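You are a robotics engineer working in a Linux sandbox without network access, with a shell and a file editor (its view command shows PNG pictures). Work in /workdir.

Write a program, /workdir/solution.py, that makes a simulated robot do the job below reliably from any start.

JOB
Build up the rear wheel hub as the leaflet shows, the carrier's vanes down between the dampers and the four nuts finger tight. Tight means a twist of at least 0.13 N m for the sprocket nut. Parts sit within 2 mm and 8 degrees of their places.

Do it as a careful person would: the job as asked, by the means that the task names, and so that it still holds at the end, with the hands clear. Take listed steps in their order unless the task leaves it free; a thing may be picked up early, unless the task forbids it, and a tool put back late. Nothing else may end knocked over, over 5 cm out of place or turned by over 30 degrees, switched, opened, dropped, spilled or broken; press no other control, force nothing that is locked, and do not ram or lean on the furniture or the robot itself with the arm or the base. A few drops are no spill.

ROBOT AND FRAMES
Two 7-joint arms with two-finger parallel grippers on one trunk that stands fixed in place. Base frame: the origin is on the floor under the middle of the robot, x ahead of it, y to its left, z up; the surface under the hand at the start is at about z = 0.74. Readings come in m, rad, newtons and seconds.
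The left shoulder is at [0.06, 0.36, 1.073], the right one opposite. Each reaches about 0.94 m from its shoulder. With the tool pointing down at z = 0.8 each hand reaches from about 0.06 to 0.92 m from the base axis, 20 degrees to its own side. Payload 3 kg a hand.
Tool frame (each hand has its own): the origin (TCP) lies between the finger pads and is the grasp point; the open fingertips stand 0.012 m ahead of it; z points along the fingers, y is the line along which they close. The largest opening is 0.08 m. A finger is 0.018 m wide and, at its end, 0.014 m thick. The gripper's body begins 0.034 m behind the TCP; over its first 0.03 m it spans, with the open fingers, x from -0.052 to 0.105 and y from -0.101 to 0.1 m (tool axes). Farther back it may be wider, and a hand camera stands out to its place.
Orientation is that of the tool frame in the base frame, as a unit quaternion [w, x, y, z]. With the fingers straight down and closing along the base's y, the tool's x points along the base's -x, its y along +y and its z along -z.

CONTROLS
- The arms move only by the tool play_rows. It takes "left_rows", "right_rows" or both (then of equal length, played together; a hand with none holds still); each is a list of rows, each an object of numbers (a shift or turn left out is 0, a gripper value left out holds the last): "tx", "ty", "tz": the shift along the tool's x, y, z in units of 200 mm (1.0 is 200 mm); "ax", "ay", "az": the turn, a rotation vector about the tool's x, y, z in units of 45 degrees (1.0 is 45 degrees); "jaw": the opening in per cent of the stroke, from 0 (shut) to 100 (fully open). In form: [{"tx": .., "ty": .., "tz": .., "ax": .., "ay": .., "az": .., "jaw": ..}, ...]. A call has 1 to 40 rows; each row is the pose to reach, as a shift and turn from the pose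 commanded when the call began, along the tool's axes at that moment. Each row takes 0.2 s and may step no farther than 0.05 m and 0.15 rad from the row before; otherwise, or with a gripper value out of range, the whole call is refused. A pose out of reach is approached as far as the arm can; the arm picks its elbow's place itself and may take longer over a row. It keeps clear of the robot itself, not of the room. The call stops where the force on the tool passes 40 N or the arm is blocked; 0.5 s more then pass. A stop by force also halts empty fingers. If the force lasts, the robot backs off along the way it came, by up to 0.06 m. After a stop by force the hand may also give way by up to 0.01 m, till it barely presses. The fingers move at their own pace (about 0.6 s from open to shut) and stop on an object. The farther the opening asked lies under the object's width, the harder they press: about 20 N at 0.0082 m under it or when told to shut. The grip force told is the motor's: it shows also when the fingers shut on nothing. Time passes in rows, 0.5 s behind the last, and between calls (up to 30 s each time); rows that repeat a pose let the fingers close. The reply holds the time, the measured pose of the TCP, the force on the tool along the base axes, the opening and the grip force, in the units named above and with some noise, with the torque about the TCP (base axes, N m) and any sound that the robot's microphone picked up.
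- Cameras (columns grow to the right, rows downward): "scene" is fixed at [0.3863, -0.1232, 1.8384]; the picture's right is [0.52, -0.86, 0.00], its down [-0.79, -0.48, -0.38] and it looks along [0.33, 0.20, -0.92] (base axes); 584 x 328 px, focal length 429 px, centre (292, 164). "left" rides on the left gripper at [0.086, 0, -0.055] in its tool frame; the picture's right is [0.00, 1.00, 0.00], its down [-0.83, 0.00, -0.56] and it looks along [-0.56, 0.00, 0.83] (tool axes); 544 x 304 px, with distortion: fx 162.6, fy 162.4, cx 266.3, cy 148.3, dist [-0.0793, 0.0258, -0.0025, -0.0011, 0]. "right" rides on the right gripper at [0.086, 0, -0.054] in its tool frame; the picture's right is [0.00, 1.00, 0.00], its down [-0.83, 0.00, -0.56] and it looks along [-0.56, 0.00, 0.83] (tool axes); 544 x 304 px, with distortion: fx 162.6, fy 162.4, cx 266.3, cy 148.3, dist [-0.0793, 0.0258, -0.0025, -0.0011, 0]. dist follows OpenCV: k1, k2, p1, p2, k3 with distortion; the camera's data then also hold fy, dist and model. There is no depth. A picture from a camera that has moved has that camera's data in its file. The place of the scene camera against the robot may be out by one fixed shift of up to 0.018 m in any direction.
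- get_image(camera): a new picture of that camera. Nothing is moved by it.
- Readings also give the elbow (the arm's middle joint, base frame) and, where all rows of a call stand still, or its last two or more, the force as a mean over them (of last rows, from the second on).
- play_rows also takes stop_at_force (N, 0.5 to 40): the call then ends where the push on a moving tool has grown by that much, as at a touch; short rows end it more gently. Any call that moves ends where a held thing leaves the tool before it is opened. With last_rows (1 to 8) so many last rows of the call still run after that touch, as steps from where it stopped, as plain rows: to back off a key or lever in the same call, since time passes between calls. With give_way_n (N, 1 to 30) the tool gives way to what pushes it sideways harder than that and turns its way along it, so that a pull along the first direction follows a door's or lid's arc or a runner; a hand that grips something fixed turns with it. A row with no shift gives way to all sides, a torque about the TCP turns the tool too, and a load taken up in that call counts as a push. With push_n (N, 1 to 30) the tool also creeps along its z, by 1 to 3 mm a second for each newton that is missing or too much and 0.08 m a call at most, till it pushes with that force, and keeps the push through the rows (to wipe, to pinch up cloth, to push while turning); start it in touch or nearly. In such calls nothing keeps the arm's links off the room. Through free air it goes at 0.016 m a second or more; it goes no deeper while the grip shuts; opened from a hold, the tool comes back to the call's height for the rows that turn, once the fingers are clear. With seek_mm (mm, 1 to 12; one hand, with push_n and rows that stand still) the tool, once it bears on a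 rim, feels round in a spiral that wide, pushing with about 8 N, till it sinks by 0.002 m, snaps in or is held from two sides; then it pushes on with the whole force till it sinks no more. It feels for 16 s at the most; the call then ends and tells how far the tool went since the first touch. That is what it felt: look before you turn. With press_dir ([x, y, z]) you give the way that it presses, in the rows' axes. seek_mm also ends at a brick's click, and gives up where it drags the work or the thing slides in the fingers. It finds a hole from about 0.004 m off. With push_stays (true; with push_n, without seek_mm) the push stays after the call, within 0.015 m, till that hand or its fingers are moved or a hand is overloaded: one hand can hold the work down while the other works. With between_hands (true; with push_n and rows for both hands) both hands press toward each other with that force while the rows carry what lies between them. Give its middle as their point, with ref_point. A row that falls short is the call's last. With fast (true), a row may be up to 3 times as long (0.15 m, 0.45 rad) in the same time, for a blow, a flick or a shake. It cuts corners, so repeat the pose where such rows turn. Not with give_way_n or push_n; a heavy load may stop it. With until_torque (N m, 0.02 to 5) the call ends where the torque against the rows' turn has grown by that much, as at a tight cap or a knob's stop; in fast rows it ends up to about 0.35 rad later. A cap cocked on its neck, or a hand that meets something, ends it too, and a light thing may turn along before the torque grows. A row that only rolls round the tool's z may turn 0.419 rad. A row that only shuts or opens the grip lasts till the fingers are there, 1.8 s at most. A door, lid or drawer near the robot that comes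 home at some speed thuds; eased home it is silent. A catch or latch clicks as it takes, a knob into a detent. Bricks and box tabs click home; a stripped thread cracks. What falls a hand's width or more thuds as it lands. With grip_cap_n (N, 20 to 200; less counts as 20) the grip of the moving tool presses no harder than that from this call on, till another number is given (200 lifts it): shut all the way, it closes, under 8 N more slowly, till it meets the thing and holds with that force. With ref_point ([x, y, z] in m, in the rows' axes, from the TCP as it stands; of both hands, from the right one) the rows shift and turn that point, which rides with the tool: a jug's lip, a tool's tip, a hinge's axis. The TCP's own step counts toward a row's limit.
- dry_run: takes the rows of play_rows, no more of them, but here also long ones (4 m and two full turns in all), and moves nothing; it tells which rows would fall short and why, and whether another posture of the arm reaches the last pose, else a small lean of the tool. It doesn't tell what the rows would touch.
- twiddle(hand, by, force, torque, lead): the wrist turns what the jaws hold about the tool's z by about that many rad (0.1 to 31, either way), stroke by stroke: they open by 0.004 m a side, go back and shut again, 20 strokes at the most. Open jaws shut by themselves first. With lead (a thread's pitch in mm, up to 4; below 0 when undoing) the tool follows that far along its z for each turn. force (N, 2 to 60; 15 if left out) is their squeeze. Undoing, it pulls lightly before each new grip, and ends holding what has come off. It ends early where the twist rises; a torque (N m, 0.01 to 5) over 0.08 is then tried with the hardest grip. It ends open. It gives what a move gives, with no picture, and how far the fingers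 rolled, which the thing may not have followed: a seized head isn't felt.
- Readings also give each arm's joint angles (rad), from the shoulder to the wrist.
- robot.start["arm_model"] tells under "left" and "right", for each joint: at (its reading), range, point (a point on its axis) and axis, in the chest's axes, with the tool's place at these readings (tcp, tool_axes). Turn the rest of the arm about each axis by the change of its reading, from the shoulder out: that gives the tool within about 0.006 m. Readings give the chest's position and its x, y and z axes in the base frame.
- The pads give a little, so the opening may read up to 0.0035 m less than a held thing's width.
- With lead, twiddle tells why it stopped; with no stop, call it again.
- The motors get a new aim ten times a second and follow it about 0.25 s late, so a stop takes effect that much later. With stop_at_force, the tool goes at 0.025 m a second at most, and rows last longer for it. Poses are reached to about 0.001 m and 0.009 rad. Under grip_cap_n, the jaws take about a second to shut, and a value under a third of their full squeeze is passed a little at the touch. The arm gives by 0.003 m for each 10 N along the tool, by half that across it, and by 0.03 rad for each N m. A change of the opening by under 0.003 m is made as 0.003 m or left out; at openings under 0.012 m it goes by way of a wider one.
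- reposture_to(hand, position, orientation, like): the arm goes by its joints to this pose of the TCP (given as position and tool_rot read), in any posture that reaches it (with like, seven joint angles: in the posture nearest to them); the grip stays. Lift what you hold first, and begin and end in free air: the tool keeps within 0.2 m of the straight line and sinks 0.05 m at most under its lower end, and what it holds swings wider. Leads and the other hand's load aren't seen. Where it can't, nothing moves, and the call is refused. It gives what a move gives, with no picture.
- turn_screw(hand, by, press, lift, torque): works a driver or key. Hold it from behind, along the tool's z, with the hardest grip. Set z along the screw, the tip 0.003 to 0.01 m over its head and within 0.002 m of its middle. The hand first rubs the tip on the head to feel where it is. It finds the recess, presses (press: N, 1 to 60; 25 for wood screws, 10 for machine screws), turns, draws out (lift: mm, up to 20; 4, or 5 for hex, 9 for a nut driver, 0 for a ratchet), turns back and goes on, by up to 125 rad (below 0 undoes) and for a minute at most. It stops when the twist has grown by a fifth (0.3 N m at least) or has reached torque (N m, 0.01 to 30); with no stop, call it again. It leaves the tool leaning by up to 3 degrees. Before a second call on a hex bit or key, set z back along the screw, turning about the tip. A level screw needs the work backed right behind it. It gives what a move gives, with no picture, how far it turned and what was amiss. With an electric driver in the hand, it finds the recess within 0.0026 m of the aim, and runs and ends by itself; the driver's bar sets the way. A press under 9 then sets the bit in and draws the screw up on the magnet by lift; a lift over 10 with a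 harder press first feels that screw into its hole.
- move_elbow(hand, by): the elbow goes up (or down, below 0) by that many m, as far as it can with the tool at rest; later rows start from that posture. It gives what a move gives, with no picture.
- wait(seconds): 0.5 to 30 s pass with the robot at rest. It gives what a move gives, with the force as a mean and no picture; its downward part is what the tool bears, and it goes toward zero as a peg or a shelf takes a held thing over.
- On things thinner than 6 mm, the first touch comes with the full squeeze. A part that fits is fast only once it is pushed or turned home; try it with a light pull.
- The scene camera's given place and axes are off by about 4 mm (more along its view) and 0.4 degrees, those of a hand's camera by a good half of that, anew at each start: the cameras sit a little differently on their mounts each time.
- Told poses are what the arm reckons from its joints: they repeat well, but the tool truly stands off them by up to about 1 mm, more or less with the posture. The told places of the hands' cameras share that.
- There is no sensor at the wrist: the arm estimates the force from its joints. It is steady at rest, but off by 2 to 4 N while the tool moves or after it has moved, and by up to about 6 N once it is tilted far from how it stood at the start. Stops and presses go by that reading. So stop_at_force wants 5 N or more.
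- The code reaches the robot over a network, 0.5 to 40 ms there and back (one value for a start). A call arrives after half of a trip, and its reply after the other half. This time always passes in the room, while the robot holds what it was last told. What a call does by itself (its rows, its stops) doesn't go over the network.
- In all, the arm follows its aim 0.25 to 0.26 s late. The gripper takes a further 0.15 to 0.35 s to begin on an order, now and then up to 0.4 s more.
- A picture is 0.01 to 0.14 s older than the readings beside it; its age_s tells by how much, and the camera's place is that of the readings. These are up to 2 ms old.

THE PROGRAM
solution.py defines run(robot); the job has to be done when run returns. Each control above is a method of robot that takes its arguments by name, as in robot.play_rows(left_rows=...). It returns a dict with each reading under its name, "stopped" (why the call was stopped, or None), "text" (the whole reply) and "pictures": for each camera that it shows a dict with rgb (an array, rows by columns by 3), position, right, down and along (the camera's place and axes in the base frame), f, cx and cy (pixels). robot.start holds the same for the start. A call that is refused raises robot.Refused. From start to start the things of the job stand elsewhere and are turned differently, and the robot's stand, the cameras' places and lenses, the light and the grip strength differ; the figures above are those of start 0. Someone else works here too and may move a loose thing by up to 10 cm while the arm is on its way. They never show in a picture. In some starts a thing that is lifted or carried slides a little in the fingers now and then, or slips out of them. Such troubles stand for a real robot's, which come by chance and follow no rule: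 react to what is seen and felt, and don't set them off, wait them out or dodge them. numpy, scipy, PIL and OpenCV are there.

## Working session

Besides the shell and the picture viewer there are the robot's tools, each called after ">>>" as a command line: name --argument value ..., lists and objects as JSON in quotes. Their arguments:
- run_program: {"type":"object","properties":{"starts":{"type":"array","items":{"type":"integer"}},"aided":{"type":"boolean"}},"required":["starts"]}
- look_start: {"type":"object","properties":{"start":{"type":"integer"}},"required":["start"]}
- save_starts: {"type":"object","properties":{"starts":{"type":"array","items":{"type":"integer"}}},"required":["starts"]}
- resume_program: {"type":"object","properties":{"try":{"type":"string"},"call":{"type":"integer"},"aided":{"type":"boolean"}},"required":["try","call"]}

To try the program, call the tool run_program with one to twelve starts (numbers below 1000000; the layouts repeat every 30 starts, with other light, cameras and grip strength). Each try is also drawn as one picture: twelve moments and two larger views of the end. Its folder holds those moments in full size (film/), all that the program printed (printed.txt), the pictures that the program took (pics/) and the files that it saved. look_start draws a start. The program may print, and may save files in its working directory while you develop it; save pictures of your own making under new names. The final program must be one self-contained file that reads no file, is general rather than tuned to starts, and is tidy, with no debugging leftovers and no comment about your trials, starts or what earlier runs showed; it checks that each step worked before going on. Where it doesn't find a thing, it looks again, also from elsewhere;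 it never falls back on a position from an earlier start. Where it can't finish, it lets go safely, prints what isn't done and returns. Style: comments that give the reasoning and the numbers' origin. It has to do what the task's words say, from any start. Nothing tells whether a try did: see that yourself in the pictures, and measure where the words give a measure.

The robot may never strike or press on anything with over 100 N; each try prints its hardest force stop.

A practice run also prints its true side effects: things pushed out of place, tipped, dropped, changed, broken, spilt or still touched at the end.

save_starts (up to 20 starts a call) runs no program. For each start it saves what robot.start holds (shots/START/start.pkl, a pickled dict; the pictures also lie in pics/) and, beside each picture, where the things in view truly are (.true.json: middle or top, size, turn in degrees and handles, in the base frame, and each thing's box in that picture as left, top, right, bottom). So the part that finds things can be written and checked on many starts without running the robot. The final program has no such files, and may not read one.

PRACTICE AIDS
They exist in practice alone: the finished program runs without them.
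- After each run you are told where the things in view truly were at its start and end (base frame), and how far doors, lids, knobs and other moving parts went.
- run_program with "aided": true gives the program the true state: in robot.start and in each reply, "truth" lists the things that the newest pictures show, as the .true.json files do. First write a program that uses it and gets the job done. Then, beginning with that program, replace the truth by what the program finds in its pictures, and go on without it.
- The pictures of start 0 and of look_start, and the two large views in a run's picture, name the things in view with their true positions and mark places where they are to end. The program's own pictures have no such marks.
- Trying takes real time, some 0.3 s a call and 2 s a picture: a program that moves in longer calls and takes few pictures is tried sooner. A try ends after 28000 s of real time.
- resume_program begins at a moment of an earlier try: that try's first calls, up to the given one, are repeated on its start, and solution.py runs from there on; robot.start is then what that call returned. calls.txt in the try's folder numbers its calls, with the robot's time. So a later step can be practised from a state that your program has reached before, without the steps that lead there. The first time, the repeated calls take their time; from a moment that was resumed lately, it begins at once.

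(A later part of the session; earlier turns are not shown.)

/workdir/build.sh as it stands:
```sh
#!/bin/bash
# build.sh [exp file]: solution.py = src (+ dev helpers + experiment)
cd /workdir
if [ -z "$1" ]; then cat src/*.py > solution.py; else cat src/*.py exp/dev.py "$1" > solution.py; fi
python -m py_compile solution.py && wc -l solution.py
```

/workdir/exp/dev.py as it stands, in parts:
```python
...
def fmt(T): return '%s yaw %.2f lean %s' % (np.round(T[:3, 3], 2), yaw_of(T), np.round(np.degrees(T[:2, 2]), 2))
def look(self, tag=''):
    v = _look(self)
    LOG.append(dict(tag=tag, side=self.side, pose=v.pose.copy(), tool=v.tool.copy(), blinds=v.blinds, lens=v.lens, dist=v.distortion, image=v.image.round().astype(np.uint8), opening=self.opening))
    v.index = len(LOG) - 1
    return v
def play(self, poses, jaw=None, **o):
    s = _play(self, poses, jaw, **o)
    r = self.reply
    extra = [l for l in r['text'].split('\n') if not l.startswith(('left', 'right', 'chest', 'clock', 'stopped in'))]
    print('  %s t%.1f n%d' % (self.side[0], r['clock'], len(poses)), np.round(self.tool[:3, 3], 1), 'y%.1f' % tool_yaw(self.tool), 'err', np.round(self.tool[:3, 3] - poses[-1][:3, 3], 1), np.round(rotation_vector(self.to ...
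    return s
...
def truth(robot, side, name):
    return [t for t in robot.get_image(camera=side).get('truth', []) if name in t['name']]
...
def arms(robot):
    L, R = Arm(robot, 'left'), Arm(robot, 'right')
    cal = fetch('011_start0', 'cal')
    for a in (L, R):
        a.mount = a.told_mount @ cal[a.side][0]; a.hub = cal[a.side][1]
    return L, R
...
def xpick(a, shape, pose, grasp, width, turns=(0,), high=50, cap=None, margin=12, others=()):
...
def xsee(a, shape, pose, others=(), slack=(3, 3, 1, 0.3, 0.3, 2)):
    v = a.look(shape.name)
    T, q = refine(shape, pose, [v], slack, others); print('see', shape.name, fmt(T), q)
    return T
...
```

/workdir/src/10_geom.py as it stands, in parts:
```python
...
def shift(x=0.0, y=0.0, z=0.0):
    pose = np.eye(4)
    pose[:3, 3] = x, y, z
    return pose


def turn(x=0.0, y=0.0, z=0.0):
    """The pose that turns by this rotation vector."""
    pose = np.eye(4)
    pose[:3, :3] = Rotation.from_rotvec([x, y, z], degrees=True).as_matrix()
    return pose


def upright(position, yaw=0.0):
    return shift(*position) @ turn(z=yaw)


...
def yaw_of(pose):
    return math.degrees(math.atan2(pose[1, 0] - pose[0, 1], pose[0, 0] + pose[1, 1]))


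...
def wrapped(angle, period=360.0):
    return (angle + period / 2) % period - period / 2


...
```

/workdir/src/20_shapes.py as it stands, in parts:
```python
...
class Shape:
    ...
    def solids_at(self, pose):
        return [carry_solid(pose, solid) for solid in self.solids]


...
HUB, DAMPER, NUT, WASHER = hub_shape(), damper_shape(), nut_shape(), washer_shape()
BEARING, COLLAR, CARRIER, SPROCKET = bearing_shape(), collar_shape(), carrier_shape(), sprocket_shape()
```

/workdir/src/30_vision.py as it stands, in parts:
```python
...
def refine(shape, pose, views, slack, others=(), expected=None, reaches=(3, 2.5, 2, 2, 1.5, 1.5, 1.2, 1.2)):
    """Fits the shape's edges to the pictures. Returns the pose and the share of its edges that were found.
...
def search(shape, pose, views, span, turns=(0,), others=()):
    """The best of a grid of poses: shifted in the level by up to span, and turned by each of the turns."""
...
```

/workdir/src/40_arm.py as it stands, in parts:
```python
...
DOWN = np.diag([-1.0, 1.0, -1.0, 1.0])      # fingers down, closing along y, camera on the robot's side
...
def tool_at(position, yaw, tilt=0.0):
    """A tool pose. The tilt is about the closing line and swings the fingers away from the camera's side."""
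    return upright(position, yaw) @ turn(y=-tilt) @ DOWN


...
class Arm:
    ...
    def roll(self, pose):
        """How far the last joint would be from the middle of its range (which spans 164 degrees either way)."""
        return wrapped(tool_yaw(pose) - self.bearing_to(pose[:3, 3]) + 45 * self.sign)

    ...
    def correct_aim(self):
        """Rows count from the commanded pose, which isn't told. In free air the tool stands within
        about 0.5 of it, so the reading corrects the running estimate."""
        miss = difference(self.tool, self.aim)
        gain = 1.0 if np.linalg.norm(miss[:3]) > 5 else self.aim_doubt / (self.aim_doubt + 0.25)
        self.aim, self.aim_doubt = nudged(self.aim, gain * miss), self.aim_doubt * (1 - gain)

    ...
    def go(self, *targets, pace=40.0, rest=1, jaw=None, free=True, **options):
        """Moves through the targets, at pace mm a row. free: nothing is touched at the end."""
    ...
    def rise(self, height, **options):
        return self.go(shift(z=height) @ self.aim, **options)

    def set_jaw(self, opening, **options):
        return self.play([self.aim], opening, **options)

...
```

```bash
cd /workdir; cut -c1-300 runs/019_start0/printed.txt
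```

```text
  l t995.3 n3 [678.8 115.8 901.7] y-140.2 err [-0.4  0.3 -0.2] [0. 0. 0.] F [-1.2  0.3 -0.2] T [-0.02, -0.04, -0.12] op 26.5/0   
  l t999.6 n19 [770.1 332.4 899.8] y-0.0 err [ 0.7  0.4 -0.2] [-0.2 -0.   0. ] F [-0.8 -1.6 -0.7] T [0.28, 0.0, -0.13] op 26.5/0   
  l t1001.2 n5 [808.5 331.8 798.4] y0.0 err [-0.9 -0.2 -0.1] [ 0.1 -0.2  0. ] F [-1.4 -1.6 -0.1] T [0.31, 0.04, -0.16] op 79.9/0   
far [769.56 331.91 754.72] yaw -30.50 lean [ 0.   -0.03] 1.0
  l t1003.1 n6 [769.5 331.8 783.3] y-30.7 err [-0.1 -0.1  0.1] [ 0.2 -0.1 -0.2] F [-1.1 -1.2  0.4] T [0.17, -0.04, -0.22] op 33.5/0   
near [769.82 331.   754.16] yaw -30.63 lean [ 0.02 -0.05]
both [769.2  331.76 755.16] yaw -28.08 lean [ 0.02 -0.07] 0.9333333333333333
  l t1004.6 n4 [769.2 331.9 758.8] y-27.9 err [-0.   0.1  0.1] [-0.1  0.1  0.2] F [-1.7 -1.2 -0.2] T [0.11, -0.04, -0.24] op 33.5/0   
  l t1005.7 n1 [769.1 331.9 758.7] y-27.9 err [-0.1  0.1 -0. ] [-0.1  0.1  0.1] F [-1.6 -1.1 -0.2] T [0.06, -0.07, -0.24] op 16.5/20   
held [ 0.16 -0.06 -3.53] yaw -0.17 lean [-0.08 -0.14]
  l t1007.0 n4 [769.2 331.8 784. ] y-27.9 err [-0.  -0.   0.3] [-0.1  0.1  0.1] F [-1.8  0.  -1.9] T [0.17, -0.09, -0.31] op 16.5/20   
in hand [ 0.63 -0.6  -3.97] yaw -0.38 lean [-0.02 -0.18] 0.9473684210526315
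  l t1008.4 n4 [769.3 331.4 899.4] y-27.9 err [ 0.1 -0.4  0.6] [-0.   0.1  0.1] F [-1.  -1.  -0.7] T [0.09, -0.05, -0.11] op 16.5/20   
  l t1011.5 n12 [733.3  62.  892.1] y45.0 err [ 0.2 -0.1 -0.5] [ 0.  -0.1  0. ] F [-1.3 -0.7 -0.2] T [0.09, -0.22, -0.01] op 16.5/20   
see sprocket [679.75  61.95 829.02] yaw 0.01 lean [ 0.11 -0.21] 0.746031746031746
  l t1013.2 n5 [733.2  62.  862.3] y45.0 err [-0.6  0.   0.1] [ 0.  -0.1  0. ] F [-0.5 -1.6 -0.1] T [0.22, -0.08, -0.23] op 16.5/20   
  l t1015.3 n9 [733.7  62.4 856.1] y45.0 err [-0.1  0.4  5.6] [ 0.  -0.1  0. ] F [-0.8 -1.3  0. ] T [0.2, 0.02, -0.05] op 16.5/20 {'stop_at_force': 6} stopped in row 8 (left hand): the force on the tool changed by as much as was asked; the commanded pose now li 
nut top over sprocket 23.576340328583342 113.86113308345313
  l t1016.2 n2 [733.8  62.4 856. ] y45.0 err [-0.   0.4  1. ] [-0.1  0.2  0. ] F [-4.   0.2  1.4] T [0.28, -0.01, -0.08] op 16.5/20   
  l t1019.0 n11 [733.4  62.2 855.4] y164.4 err [-0.4  0.2  1.4] [ 0.2  0.3 -0.6] F [-2.6 -1.   2.7] T [0.22, -0.14, -0.15] op 16.5/20 {'until_torque': 0.1}  
[  -2.40642274   55.69149769   37.70062292   76.20338675  -35.69527064
   60.21786427 -154.81319624]
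  l t1020.4 n1 [734.   61.2 854.2] y164.9 err [ 0.2 -0.8  0.2] [ 0.2  0.3 -0.1] F [-1.9 -0.7  0.6] T [0.19, -0.17, -0.08] op 24.6/0   
  l t1023.1 n11 [734.3  61.7 854.4] y45.3 err [ 0.5 -0.3  0.4] [-0.3  0.4  0.3] F [-0.5  2.1  0.8] T [-0.09, -0.06, -0.22] op 24.6/0   
  l t1023.9 n1 [733.4  61.7 854.4] y44.5 err [-0.4 -0.3 -0.6] [ 0.1  0.  -0.5] F [-0.8  1.3  0.6] T [-0.03, -0.01, -0.26] op 24.6/0   
  l t1025.0 n1 [733.6  62.1 855.1] y44.5 err [-0.2  0.1  0.1] [ 0.1 -0.1 -0.5] F [-1.   1.6  1.2] T [0.02, -0.06, -0.24] op 16.5/20   
[('cket', [0.68, 0.063, 0.827], -90.0), ('nut', [0.734, 0.063, 0.846], -165.0), ('nut', [0.68, 0.116, 0.838], 13.0)]
  l t1026.0 n11 [733.6  62.2 855. ] y25.9 err [-0.2  0.2  1. ] [ 1.000e-01 -0.000e+00 -1.391e+02] F [-1.3  0.   1.1] T [0.13, -0.13, -0.14] op 16.5/19 {'until_torque': 0.1} stopped in row 3 (left hand): the torque grew by the amount asked; the commanded pose is now the measured one 
[23.2047907  48.01386323  0.91673247 78.32333059 -0.97402825 53.57155384
 50.42028597]
  l t1027.1 n1 [733.5  62.2 855. ] y25.9 err [-0.1 -0.   0.4] [ 0. -0. -0.] F [-1.6 -0.5  1.1] T [0.14, -0.14, -0.13] op 24.6/0   
  l t1030.0 n11 [733.2  61.4 855. ] y124.5 err [-0.4 -0.8  0.4] [   0.4    0.2 -141.4] F [-1.5 -0.3  0.7] T [0.05, -0.11, -0.18] op 24.6/0   
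  l t1030.7 n21 [733.1  61.2 855. ] y124.5 err [-0.5 -0.6  0.6] [   0.2    0.2 -179.2] F [-1.5 -0.5  0.6] T [0.08, -0.1, -0.19] op 24.6/0   
  l t1031.4 n13 [733.1  61.3 855. ] y124.5 err [-0.7 -0.7  1. ] [ 0.1 -0.3 79.5] F [-1.5 -0.5  0.7] T [0.09, -0.11, -0.18] op 24.6/0   
  l t1032.5 n1 [733.8  61.7 854.9] y124.5 err [-0.  -0.3  0.9] [-0.  -0.3 79.5] F [ 1.4 -0.1  0.4] T [0.09, -0.09, -0.11] op 18.6/20   
  l t1035.1 n11 [733.4  62.4 854.1] y-55.8 err [-0.4  0.4  1.1] [ 1.000e-01 -0.000e+00  1.392e+02] F [-3.   1.2  0.6] T [0.09, -0.18, -0.02] op 16.5/20 {'until_torque': 0.1} stopped in row 9 (left hand): the torque grew by the amount asked; the commanded pose is now the measured one 
[ 66.17662534  78.89628839 -75.00017538  73.68237245  74.88558382
  79.18276729 -60.27516005]
  l t1036.5 n1 [733.4  62.4 854.1] y-55.8 err [ 0.  -0.   0.2] [ 0.  0. -0.] F [-2.5  0.6  0.6] T [0.12, -0.21, -0.04] op 24.6/0   
  l t1038.9 n11 [733.8  62.  854.3] y124.2 err [ 0.4 -0.4  0.4] [  0.   -0.1 -60. ] F [ 0.5 -0.2 -0.4] T [0.05, 0.22, -0.08] op 24.6/0   
  l t1039.6 n21 [733.8  62.  854.4] y124.1 err [-0.   0.   0.9] [ 1.000e-01  1.000e-01 -1.713e+02] F [ 0.5 -0.2 -0.3] T [0.03, 0.21, -0.09] op 24.6/0   
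  l t1040.3 n14 [733.8  62.  854.4] y124.1 err [-0.   0.   1.4] [ 0.  -0.1 79.1] F [ 0.5 -0.2 -0.3] T [0.03, 0.21, -0.09] op 24.6/0   
  l t1041.5 n1 [733.8  62.  854.4] y124.1 err [-0.   0.   1.4] [ 0.  -0.1 79.1] F [ 0.3 -0.4 -0.2] T [0.04, 0.2, -0.05] op 16.5/20   
  l t1044.2 n11 [733.6  62.9 853.3] y-116.0 err [-0.2  0.9  1.3] [ 0.   0.1 79. ] F [ 1.7 -0.5  0.5] T [0.17, -0.17, -0.21] op 16.5/20 {'until_torque': 0.1}  
[  66.2912169    79.41195041  -75.57313318   73.62507667   75.57313318
   79.52654196 -120.72220743]
  l t1045.3 n1 [733.1  62.9 853.1] y-116.0 err [-0.7  0.9  1.1] [ 0.   0.1 79. ] F [-0.9 -0.6  0.6] T [0.21, -0.04, -0.14] op 24.6/0   
  l t1048.1 n11 [733.6  61.5 852.5] y124.5 err [-0.2 -0.5  0.5] [ 0.4 -0.2 79.5] F [-1.6  0.4  0.5] T [-0.02, -0.26, -0.26] op 24.6/0   
  l t1049.8 n6 [733.4  62.3 852.7] y82.0 err [-0.4  0.3  0.7] [-0.3  0.  37. ] F [-0.7  0.3 -0.9] T [0.06, -0.04, -0.09] op 24.6/0   
  l t1050.9 n1 [733.4  62.3 852.8] y82.0 err [-0.4  0.3  0.8] [-0.3  0.  37. ] F [-0.2  0.3 -0.9] T [0.05, -0.07, -0.12] op 18.6/20   
[('cket', [0.68, 0.062, 0.827], -90.0), ('nut', [0.734, 0.063, 0.844], 94.0), ('nut', [0.68, 0.116, 0.838], 12.0)]
  l t1054.1 n11 [733.9  62.3 851.9] y-158.2 err [0.1 0.3 0.9] [ 0.   0.1 36.8] F [0.2 0.3 0.1] T [0.14, -0.08, -0.12] op 16.5/20 {'until_torque': 0.1}  
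[  65.08800553   75.8023163   -70.70299192   73.68237245   70.4738088
   76.31797831 -161.97516868]
  l t1055.0 n1 [733.9  62.3 851.8] y-158.1 err [0.1 0.3 0.8] [ 0.   0.1 36.9] F [-0.5  0.6 -0.4] T [0.14, -0.06, -0.1] op 24.6/0   
  l t1057.7 n11 [733.4  62.3 852.3] y82.5 err [-0.4  0.3  1.3] [-0.   0.1 37.5] F [-0.1 -0.5  1.2] T [0.2, 0.0, -0.31] op 24.6/0   
  l t1058.7 n2 [733.4  63.1 851.8] y66.1 err [-0.4  1.1  0.8] [ 0.  -0.1 21.1] F [-0.4  0.9  0.4] T [0.08, -0.04, -0.17] op 24.6/0   
  l t1059.8 n1 [733.4  62.6 851.8] y66.2 err [-0.4  0.6  0.8] [ 0.  -0.1 21.2] F [0.5 0.1 0.5] T [0.15, -0.06, -0.21] op 18.4/20   
  l t1060.7 n11 [733.4  63.  851.7] y56.3 err [-0.4  1.   1.7] [   0.3   -0.  -108.7] F [-1.8  1.3  1.3] T [0.17, -0.1, -0.1] op 16.5/20 {'until_torque': 0.1} stopped in row 2 (left hand): the torque grew by the amount asked; the commanded pose is now the measured one 
[ 67.09335781  82.27673938 -78.89628839  73.68237245  79.29735885
  81.41730269  51.22242688]
  l t1061.8 n1 [733.4  62.9 851.7] y56.1 err [-0.  -0.1  0.5] [-0.1  0.1 -0.3] F [-1.5  0.2  1.3] T [0.08, -0.18, -0.13] op 24.6/0   
  l t1063.1 n11 [733.6  63.  851. ] y124.2 err [ 0.2 -0.  -0.2] [   0.8    0.3 -172.1] F [-1.5 -0.9  0.7] T [0.16, -0.22, -0.22] op 24.6/0   
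  l t1063.9 n20 [733.6  63.  851.2] y124.1 err [-0.1  0.6  0.8] [ 3.000e-01  1.000e-01 -1.778e+02] F [-1.6 -0.9  0.7] T [0.15, -0.24, -0.21] op 24.6/0   
  l t1064.6 n13 [733.6  63.  851.2] y124.1 err [-0.2  1.   1.2] [-0.1 -0.3 79.1] F [-1.6 -0.9  0.7] T [0.16, -0.23, -0.2] op 24.6/0   
  l t1065.7 n1 [733.1  62.6 851.3] y124.5 err [-0.7  0.6  1.3] [-0.1 -0.3 79.5] F [-0.8  0.   0.6] T [0.19, -0.15, -0.23] op 16.5/20   
  l t1067.0 n11 [733.3  62.6 851.1] y78.7 err [-0.5  0.6  2.1] [ -0.   -0.3 -86.3] F [-0.4  1.2  0.4] T [0.13, 0.0, -0.11] op 16.5/20 {'until_torque': 0.1} stopped in row 3 (left hand): the torque grew by the amount asked; the commanded pose is now the measured one 
[ 67.20794937  82.7924014  -79.41195041  73.91155557  80.21409132
  81.81837314  73.281302  ]
  l t1068.4 n1 [733.3  62.6 851.2] y78.7 err [-0.   0.   0.2] [ 0.  0. -0.] F [-1.   0.5  0.4] T [0.05, -0.02, -0.11] op 24.6/0   
  l t1069.5 n11 [732.8  61.8 850.8] y124.5 err [-0.5 -0.8 -0.2] [-6.000e-01  1.000e-01  1.657e+02] F [-0.7 -0.7 -0.5] T [0.28, -0.16, -0.09] op 24.6/0   
  l t1071.8 n8 [734.5  63.2 849.6] y63.1 err [0.7 1.2 0.6] [-0.5  0.  18.1] F [-1.3 -0.4 -0.3] T [0.0, -0.18, -0.13] op 24.6/0   
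  l t1072.9 n1 [733.5  63.1 849.3] y63.2 err [-0.3  1.1  0.3] [-0.5  0.  18.2] F [-2.5 -0.5  0.1] T [0.13, -0.21, -0.25] op 18.4/20   
  l t1073.9 n11 [734.   63.  849.2] y34.9 err [0.2 1.  1.2] [-1.000e-01 -6.000e-01 -1.301e+02] F [-1.8 -1.   1. ] T [0.24, -0.16, -0.06] op 16.7/20 {'until_torque': 0.1} stopped in row 3 (left hand): the torque grew by the amount asked; the commanded pose is now the measured one 
[ 66.52040001  80.90164067 -76.77634455  73.68237245  77.80766858
  80.09949976  29.79380535]
  l t1075.0 n1 [734.   63.  849.3] y34.6 err [-0.   0.   0.4] [-0.1  0.2 -0.4] F [-2.6 -1.1  0.6] T [0.29, -0.18, -0.06] op 24.6/0   
  l t1076.7 n11 [733.6  62.1 849.2] y124.5 err [-0.4 -0.9  0.3] [-1.000e-01 -1.400e+00 -1.504e+02] F [ 0.2 -0.2  0.4] T [0.05, 0.04, -0.17] op 24.6/0   
  l t1077.4 n20 [733.7  62.2 849.3] y124.5 err [-0.1  0.1  0.8] [ 1.000e-01 -8.000e-01 -1.765e+02] F [ 0.3 -0.2  0.4] T [0.04, 0.06, -0.17] op 24.6/0   
  l t1078.1 n13 [733.7  62.2 849.3] y124.5 err [-0.1  0.2  1.3] [-0.6  0.5 79.5] F [ 0.3 -0.3  0.4] T [0.05, 0.06, -0.16] op 24.6/0   
  l t1079.2 n1 [733.7  62.2 849.3] y124.5 err [-0.1  0.2  1.3] [-0.6  0.5 79.5] F [ 0.3 -0.3  0.4] T [0.04, 0.03, -0.16] op 18.9/20   
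[('cket', [0.679, 0.063, 0.827], -90.0), ('nut', [0.734, 0.063, 0.843], 123.0), ('nut', [0.68, 0.117, 0.838], 12.0)]
  l t1080.4 n8 [733.8  62.1 849.2] y113.9 err [-0.   0.1  1.4] [ -0.2   0.9 128.9] F [-0.6 -0.1  0.5] T [0.11, -0.03, -0.17] op 18.9/20 {'until_torque': 0.1} stopped in row 3 (left hand): the torque grew by the amount asked; the commanded pose is now the measured one 
[('cket', [0.68, 0.063, 0.827], -90.0), ('nut', [0.734, 0.063, 0.843], 113.0), ('nut', [0.68, 0.117, 0.838], 12.0)]
  l t1081.3 n2 [733.8  62.1 849.2] y113.9 err [0.  0.  0.2] [-0. -0. -0.] F [-0.4 -0.1  0.5] T [0.13, -0.06, -0.18] op 18.9/20   
  l t1082.4 n3 [733.8  62.1 849.2] y111.9 err [0.  0.  0.2] [-0.1  0.1 -0.1] F [-0.2 -0.7  0.5] T [0.19, 0.04, -0.13] op 18.9/20   
  l t1083.6 n3 [733.8  62.1 849.2] y110.1 err [0.  0.  0.2] [-0.1  0.1  0.2] F [ 0.2 -0.3  0.4] T [0.15, 0.02, -0.16] op 18.9/20   
  l t1084.7 n3 [733.7  62.1 849.2] y107.8 err [-0.1  0.   0.2] [-0.1  0.1 -0.1] F [ 0.1 -0.3 -0.6] T [0.22, 0.04, -0.14] op 18.9/20   
[('cket', [0.68, 0.063, 0.827], -90.0), ('nut', [0.734, 0.063, 0.843], 107.0), ('nut', [0.68, 0.117, 0.838], 12.0)]
  l t1085.8 n3 [733.7  62.1 849.2] y106.2 err [-0.1  0.   0.2] [-0.1  0.1  0.2] F [-0.4 -0.2 -0.6] T [0.17, 0.04, -0.18] op 18.9/20   
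  l t1087.0 n3 [733.7  62.1 849.1] y104.1 err [-0.1  0.   0.1] [-0.   0.2  0.2] F [-0.5  0.3 -0.4] T [0.02, 0.03, -0.1] op 18.9/20   
  l t1088.1 n3 [733.7  62.1 849.1] y101.9 err [-0.1  0.   0.1] [0.  0.2 0. ] F [-0.5  0.4  0.2] T [0.15, 0.1, -0.08] op 18.9/20   
[('cket', [0.68, 0.063, 0.827], -90.0), ('nut', [0.734, 0.063, 0.843], 101.0), ('nut', [0.68, 0.117, 0.838], 12.0)]
  l t1089.3 n3 [733.7  62.1 849.1] y99.8 err [-0.1  0.   0.1] [ 0.   0.2 -0.1] F [-1.6 -0.1 -0.1] T [0.11, -0.13, -0.18] op 18.9/20   
  l t1090.4 n3 [733.7  62.1 849.1] y98.0 err [-0.1  0.   0.1] [0.  0.3 0.1] F [-1.4 -0.4 -0.5] T [0.14, -0.12, -0.19] op 18.9/20   
  l t1091.5 n3 [733.7  62.1 849.1] y96.2 err [-0.1  0.   0.1] [0.  0.3 0.2] F [-1.6  0.2  0.1] T [0.03, -0.08, -0.2] op 18.9/20   
[('cket', [0.68, 0.063, 0.827], -90.0), ('nut', [0.734, 0.063, 0.843], 95.0), ('nut', [0.68, 0.117, 0.838], 12.0)]
  l t1092.7 n3 [733.7  62.1 849.1] y94.1 err [-0.1  0.   0.1] [0.  0.3 0.2] F [-1.   0.1  0.2] T [-0.05, 0.01, -0.29] op 18.9/20   
  l t1093.8 n3 [733.7  62.1 849.1] y91.9 err [-0.1  0.   0.1] [0.1 0.2 0. ] F [-1.3  0.2 -0.3] T [0.02, -0.03, -0.29] op 18.9/21   
  l t1094.9 n3 [733.7  62.1 849.1] y89.8 err [-0.1  0.   0.1] [ 0.1  0.2 -0.1] F [-0.7 -0.1 -0.3] T [-0.05, -0.02, -0.25] op 18.9/20   
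[('cket', [0.68, 0.063, 0.827], -90.0), ('nut', [0.734, 0.063, 0.843], 89.0), ('nut', [0.68, 0.117, 0.838], 12.0)]
  l t1096.4 n1 [733.7  62.1 849.1] y89.8 err [-0.1  0.   0.1] [ 0.1  0.2 -0.1] F [-0.6 -0.2 -0.3] T [-0.03, -0.02, -0.24] op 28.1/0   
  l t1097.3 n2 [733.7  62.1 849.1] y89.8 err [-0.1  0.   0.1] [ 0.1  0.2 -0.1] F [-0.6 -0.2 -0.3] T [-0.03, -0.03, -0.23] op 28.1/0   
[('cket', [0.68, 0.063, 0.827], -90.0), ('nut', [0.734, 0.063, 0.843], 89.0), ('nut', [0.68, 0.117, 0.838], 12.0)]
```

```bash
cd /workdir; python - <<'EOF'
import pickle,numpy as np
s=pickle.load(open('shots/0/start.pkl','rb'))
for side in ('left','right'):
    m=s['arm_model'][side]
    print(side,[np.round(np.degrees(j['range'])) for j in (m['joints'] if isinstance(m,dict) and 'joints' in m else m) if isinstance(j,dict) and 'range' in j], type(m), list(m.keys()) if isinstance(m,dict) else '')
EOF
cat > exp/e9.py <<'EOF'
def nuts(robot):
    print([(t['name'][9:], t['centre'], t['yaw']) for t in truth(robot, 'left', 'sprocket') if t['centre'][2] > 0.825])
def spin(a, angle, sink, step=23.5, rest=0, **o):
    n = math.ceil(abs(angle) / step)
    return a.play([a.aim @ shift(z=sink * min(i, n) / n) @ turn(z=angle * min(i, n) / n) for i in range(1, n + 1 + rest)], **o)
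def body_(robot):
    L, R = arms(robot)
    car = upright((679.0, 62.1, L.hub[2, 3] + 16.5), 0.0)
    spr = car @ shift(z=6)
    L.rise(50)
    for k, (x, y) in enumerate(((769.4, 332),)):
        L.go(tool_at((x, y, 900), 0))
        h = 3.5
        held = xpick(L, NUT, upright((x, y, 755), 0), tool_at((0, 0, h), 0), 17, turns=range(-30, 30, 5), high=40, margin=8)
        L.rise(115)
        def over(z, yaw=21): return upright((spr @ turn(z=90 * k) @ shift(54.1, 0, z))[:3, 3], yaw) @ shift(z=h) @ DOWN
        L.go(over(60), rest=2)
        spr = xsee(L, SPROCKET, spr, CARRIER.solids_at(car)[1:], slack=(3, 3, 0.3, 0.3, 0.3, 2))
        spr = upright(spr[:3, 3], yaw_of(spr))
        L.go(over(15.7 + 11 + 3), pace=10)
        s = L.go(over(18), pace=1.5, stop_at_force=6)
        print('nut top over sprocket', L.tool[2, 3] - h - spr[2, 3], L.roll(L.tool))
        L.go(over(22.5), free=False)
        z = 23.5
        for i in range(14):
            spin(L, 180, 0.75); z = max(z - 0.75, 13.5)
            print(i, np.round(L.joints))
            if i in (0, 1, 10, 11, 12, 13): nuts(robot)
            L.set_jaw(25)
            spin(L, -180, 0)
            L.correct_aim(); L.go(over(z), rest=0)
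            L.set_jaw(0)
        for rep in range(2):
            L.set_jaw(26); v = L.look()
            T, q = refine(NUT, search(NUT, spr @ shift(54.1, 0, 13.4), [v], 1.5, range(-30, 30, 5)), [v], (1, 1, 1, .3, .3, 5)); print('nut', fmt(T), q); nuts(robot)
            L.go(over(13.5, 21 + wrapped(yaw_of(T) - 21, 60))); L.set_jaw(0); L.play([L.aim] * 2)
            for i in range(8):
                spin(L, 4, 0, rest=2)
                if i in (1, 3, 7): nuts(robot)
                if rep == 1 and i == 2: L.set_jaw(26); L.play([L.aim] * 2); L.set_jaw(0); L.play([L.aim] * 2)
            L.set_jaw(26); L.play([L.aim] * 2); nuts(robot)
EOF
./build.sh exp/e9.py
```

```text
left [] <class 'dict'> ['at', 'range', 'point', 'axis', 'slides', 'tcp', 'tool_axes']
right [] <class 'dict'> ['at', 'range', 'point', 'axis', 'slides', 'tcp', 'tool_axes']
680 solution.py
```

>>> resume_program --try "018_start0" --call 699 --aided true

```text
start 0: the program ran to its end; ended at 1157 s after 137 calls; force stops 0; side effects: none; picture: runs/020_start0/film.png
truly, at the start (base frame, m): rear wheel hub middle [0.833, 0.059, 0.803], turned -89.0 degrees; wheel bearing middle [0.635, -0.308, 0.751], turned -4.0 degrees; rubber damper middle [0.627, 0.447, 0.756], turned 0.0 degrees; rubber damper middle [0.627, 0.379, 0.756], turned -6.0 degrees; rubber damper middle [0.627, 0.311, 0.756], turned 7.0 degrees; rubber damper middle [0.627, 0.243, 0.756], turned -2.0 degrees; rubber damper middle [0.695, 0.447, 0.756], turned 0.0 degrees; rubber damper middle [0.695, 0.379, 0.756], turned -6.0 degrees; rubber damper middle [0.695, 0.311, 0.756], turned 7.0 degrees; rubber damper middle [0.695, 0.243, 0.756], turned -2.0 degrees; sprocket carrier middle [0.676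, -0.152, 0.767], turned -90.0 degrees; gold sprocket middle [0.805, -0.284, 0.767], turned -90.0 degrees; steel washer middle [0.825, 0.435, 0.753], turned -90.0 degrees; steel washer middle [0.825, 0.375, 0.753], turned -90.0 degrees; steel washer middle [0.825, 0.315, 0.753], turned -90.0 degrees; steel washer middle [0.825, 0.255, 0.753], turned -90.0 degrees
truly, at the end (base frame, m): rear wheel hub middle [0.68, 0.063, 0.803], turned -89.0 degrees; rubber damper middle [0.664, 0.021, 0.804], turned -111.0 degrees; rubber damper middle [0.639, 0.045, 0.804], turned -156.0 degrees; sprocket carrier middle [0.68, 0.063, 0.823], turned -90.0 degrees; gold sprocket middle [0.68, 0.063, 0.827], turned -90.0 degrees; steel washer middle [0.68, 0.008, 0.831], turned -90.0 degrees; steel washer middle [0.626, 0.063, 0.831], turned -91.0 degrees; steel washer middle [0.68, 0.117, 0.831], turned -91.0 degrees; steel washer middle [0.733, 0.063, 0.831], turned -92.0 degrees; blue axle collar middle [0.912, -0.254, 0.747], turned -160.0 degrees; sprocket nut middle [0.763, 0.435, 0.749], turned -90.0 degrees; sprocket nut middle [0.763, 0.375, 0.749], turned -90.0 degrees; sprocket nut middle [0.734, 0.063, 0.838], turned 32.0 degrees; sprocket nut middle [0.68, 0.117, 0.838], turned 12.0 degrees; beige sprocket tray middle [0.75, -0.226, 0.755], turned -90.0 degrees; green damper tray middle [0.725, 0.345, 0.747], turned -90.0 degrees
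 0.1  1.1] T [0.07, 0.05, -0.13] op 16.5/20   
  l t1140.7 n2 [732.8  62.3 845.6] y3.6 err [-0.2  0.2 -0.2] [-0.1 -0.1 -0. ] F [0.  0.1 0.9] T [0.07, 0.04, -0.12] op 16.5/20   
  l t1141.8 n3 [732.9  62.3 845.6] y-0.1 err [-0.1  0.2 -0.2] [-0.  -0.1  0.3] F [ 0.8 -0.4  0.9] T [0.07, 0.11, 0.14] op 17.0/20   
  l t1142.9 n3 [732.9  62.3 845.6] y-4.1 err [-0.1  0.2 -0.2] [-0.   0.   0.3] F [-0.1 -1.6  0.6] T [0.15, 0.02, -0.06] op 17.3/20   
[('cket', [0.68, 0.063, 0.827], -90.0), ('nut', [0.734, 0.063, 0.838], 33.0), ('nut', [0.68, 0.117, 0.838], 12.0)]
  l t1144.0 n3 [732.8  62.4 845.6] y-8.1 err [-0.2  0.3 -0.2] [ 0.1 -0.1  0.3] F [ 0.2  0.  -0.7] T [0.11, 0.11, 0.05] op 17.8/20   
  l t1145.5 n1 [732.6  62.2 845.4] y-8.7 err [-0.4  0.1 -0.4] [ 0.1 -0.1 -0.3] F [ 0.  -0.6 -0.5] T [0.11, 0.15, -0.19] op 25.9/0   
  l t1146.4 n2 [732.6  62.2 845.4] y-8.7 err [-0.4  0.1 -0.4] [ 0.1 -0.1 -0.3] F [ 0.1 -0.6 -0.5] T [0.11, 0.15, -0.21] op 25.9/0   
  l t1147.5 n1 [732.6  62.2 845.4] y-8.6 err [-0.4  0.1 -0.4] [ 0.1 -0.1 -0.2] F [-0.1 -0.5 -0.3] T [0.15, 0.12, -0.17] op 17.8/20   
  l t1148.5 n2 [732.6  62.2 845.4] y-8.6 err [-0.4  0.1 -0.4] [ 0.1 -0.1 -0.2] F [ 0.  -0.4 -0.4] T [0.14, 0.13, -0.13] op 17.8/20   
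  l t1149.6 n3 [732.7  62.2 845.4] y-12.2 err [-0.3  0.1 -0.4] [ 0.1 -0.1  0.2] F [-0.3 -1.6 -0.6] T [0.14, 0.03, 0.07] op 18.1/20   
[('cket', [0.68, 0.063, 0.827], -90.0), ('nut', [0.734, 0.063, 0.838], 32.0), ('nut', [0.68, 0.117, 0.838], 12.0)]
  l t1150.8 n3 [732.7  62.2 845.4] y-16.2 err [-0.3  0.1 -0.4] [-0.  -0.1  0.2] F [-0.2 -1.6 -0.9] T [0.23, -0.05, -0.02] op 18.6/20   
  l t1151.9 n3 [732.7  62.3 845.4] y-20.3 err [-0.3  0.2 -0.4] [ 0.1 -0.1  0.1] F [-0.6 -0.1 -0.3] T [0.02, 0.05, 0.0] op 18.6/20   
  l t1153.0 n3 [733.1  62.  845.5] y-24.4 err [ 0.1 -0.1 -0.3] [-0.  0.  0.] F [-0.1  0.4  0.2] T [0.11, 0.1, 0.0] op 18.9/20   
  l t1154.1 n3 [733.5  62.1 845.5] y-28.4 err [ 0.5  0.  -0.3] [-0.  0.  0.] F [-0.8 -0.1  0.6] T [-0.03, 0.03, -0.09] op 18.9/20   
[('cket', [0.68, 0.063, 0.827], -90.0), ('nut', [0.734, 0.063, 0.838], 32.0), ('nut', [0.68, 0.117, 0.838], 12.0)]
  l t1155.6 n1 [733.5  62.1 845.5] y-28.4 err [ 0.5  0.  -0.3] [-0.  0.  0.] F [-0.9 -0.3  0.6] T [-0.02, 0.03, -0.16] op 25.9/0   
  l t1156.5 n2 [733.5  62.1 845.5] y-28.4 err [ 0.5  0.  -0.3] [-0.  0.  0.] F [-0.9 -0.3  0.6] T [-0.04, 0.04, -0.16] op 25.9/0   
[('cket', [0.68, 0.063, 0.827], -90.0), ('nut', [0.734, 0.063, 0.838], 32.0), ('nut', [0.68, 0.117, 0.838], 12.0)]
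```

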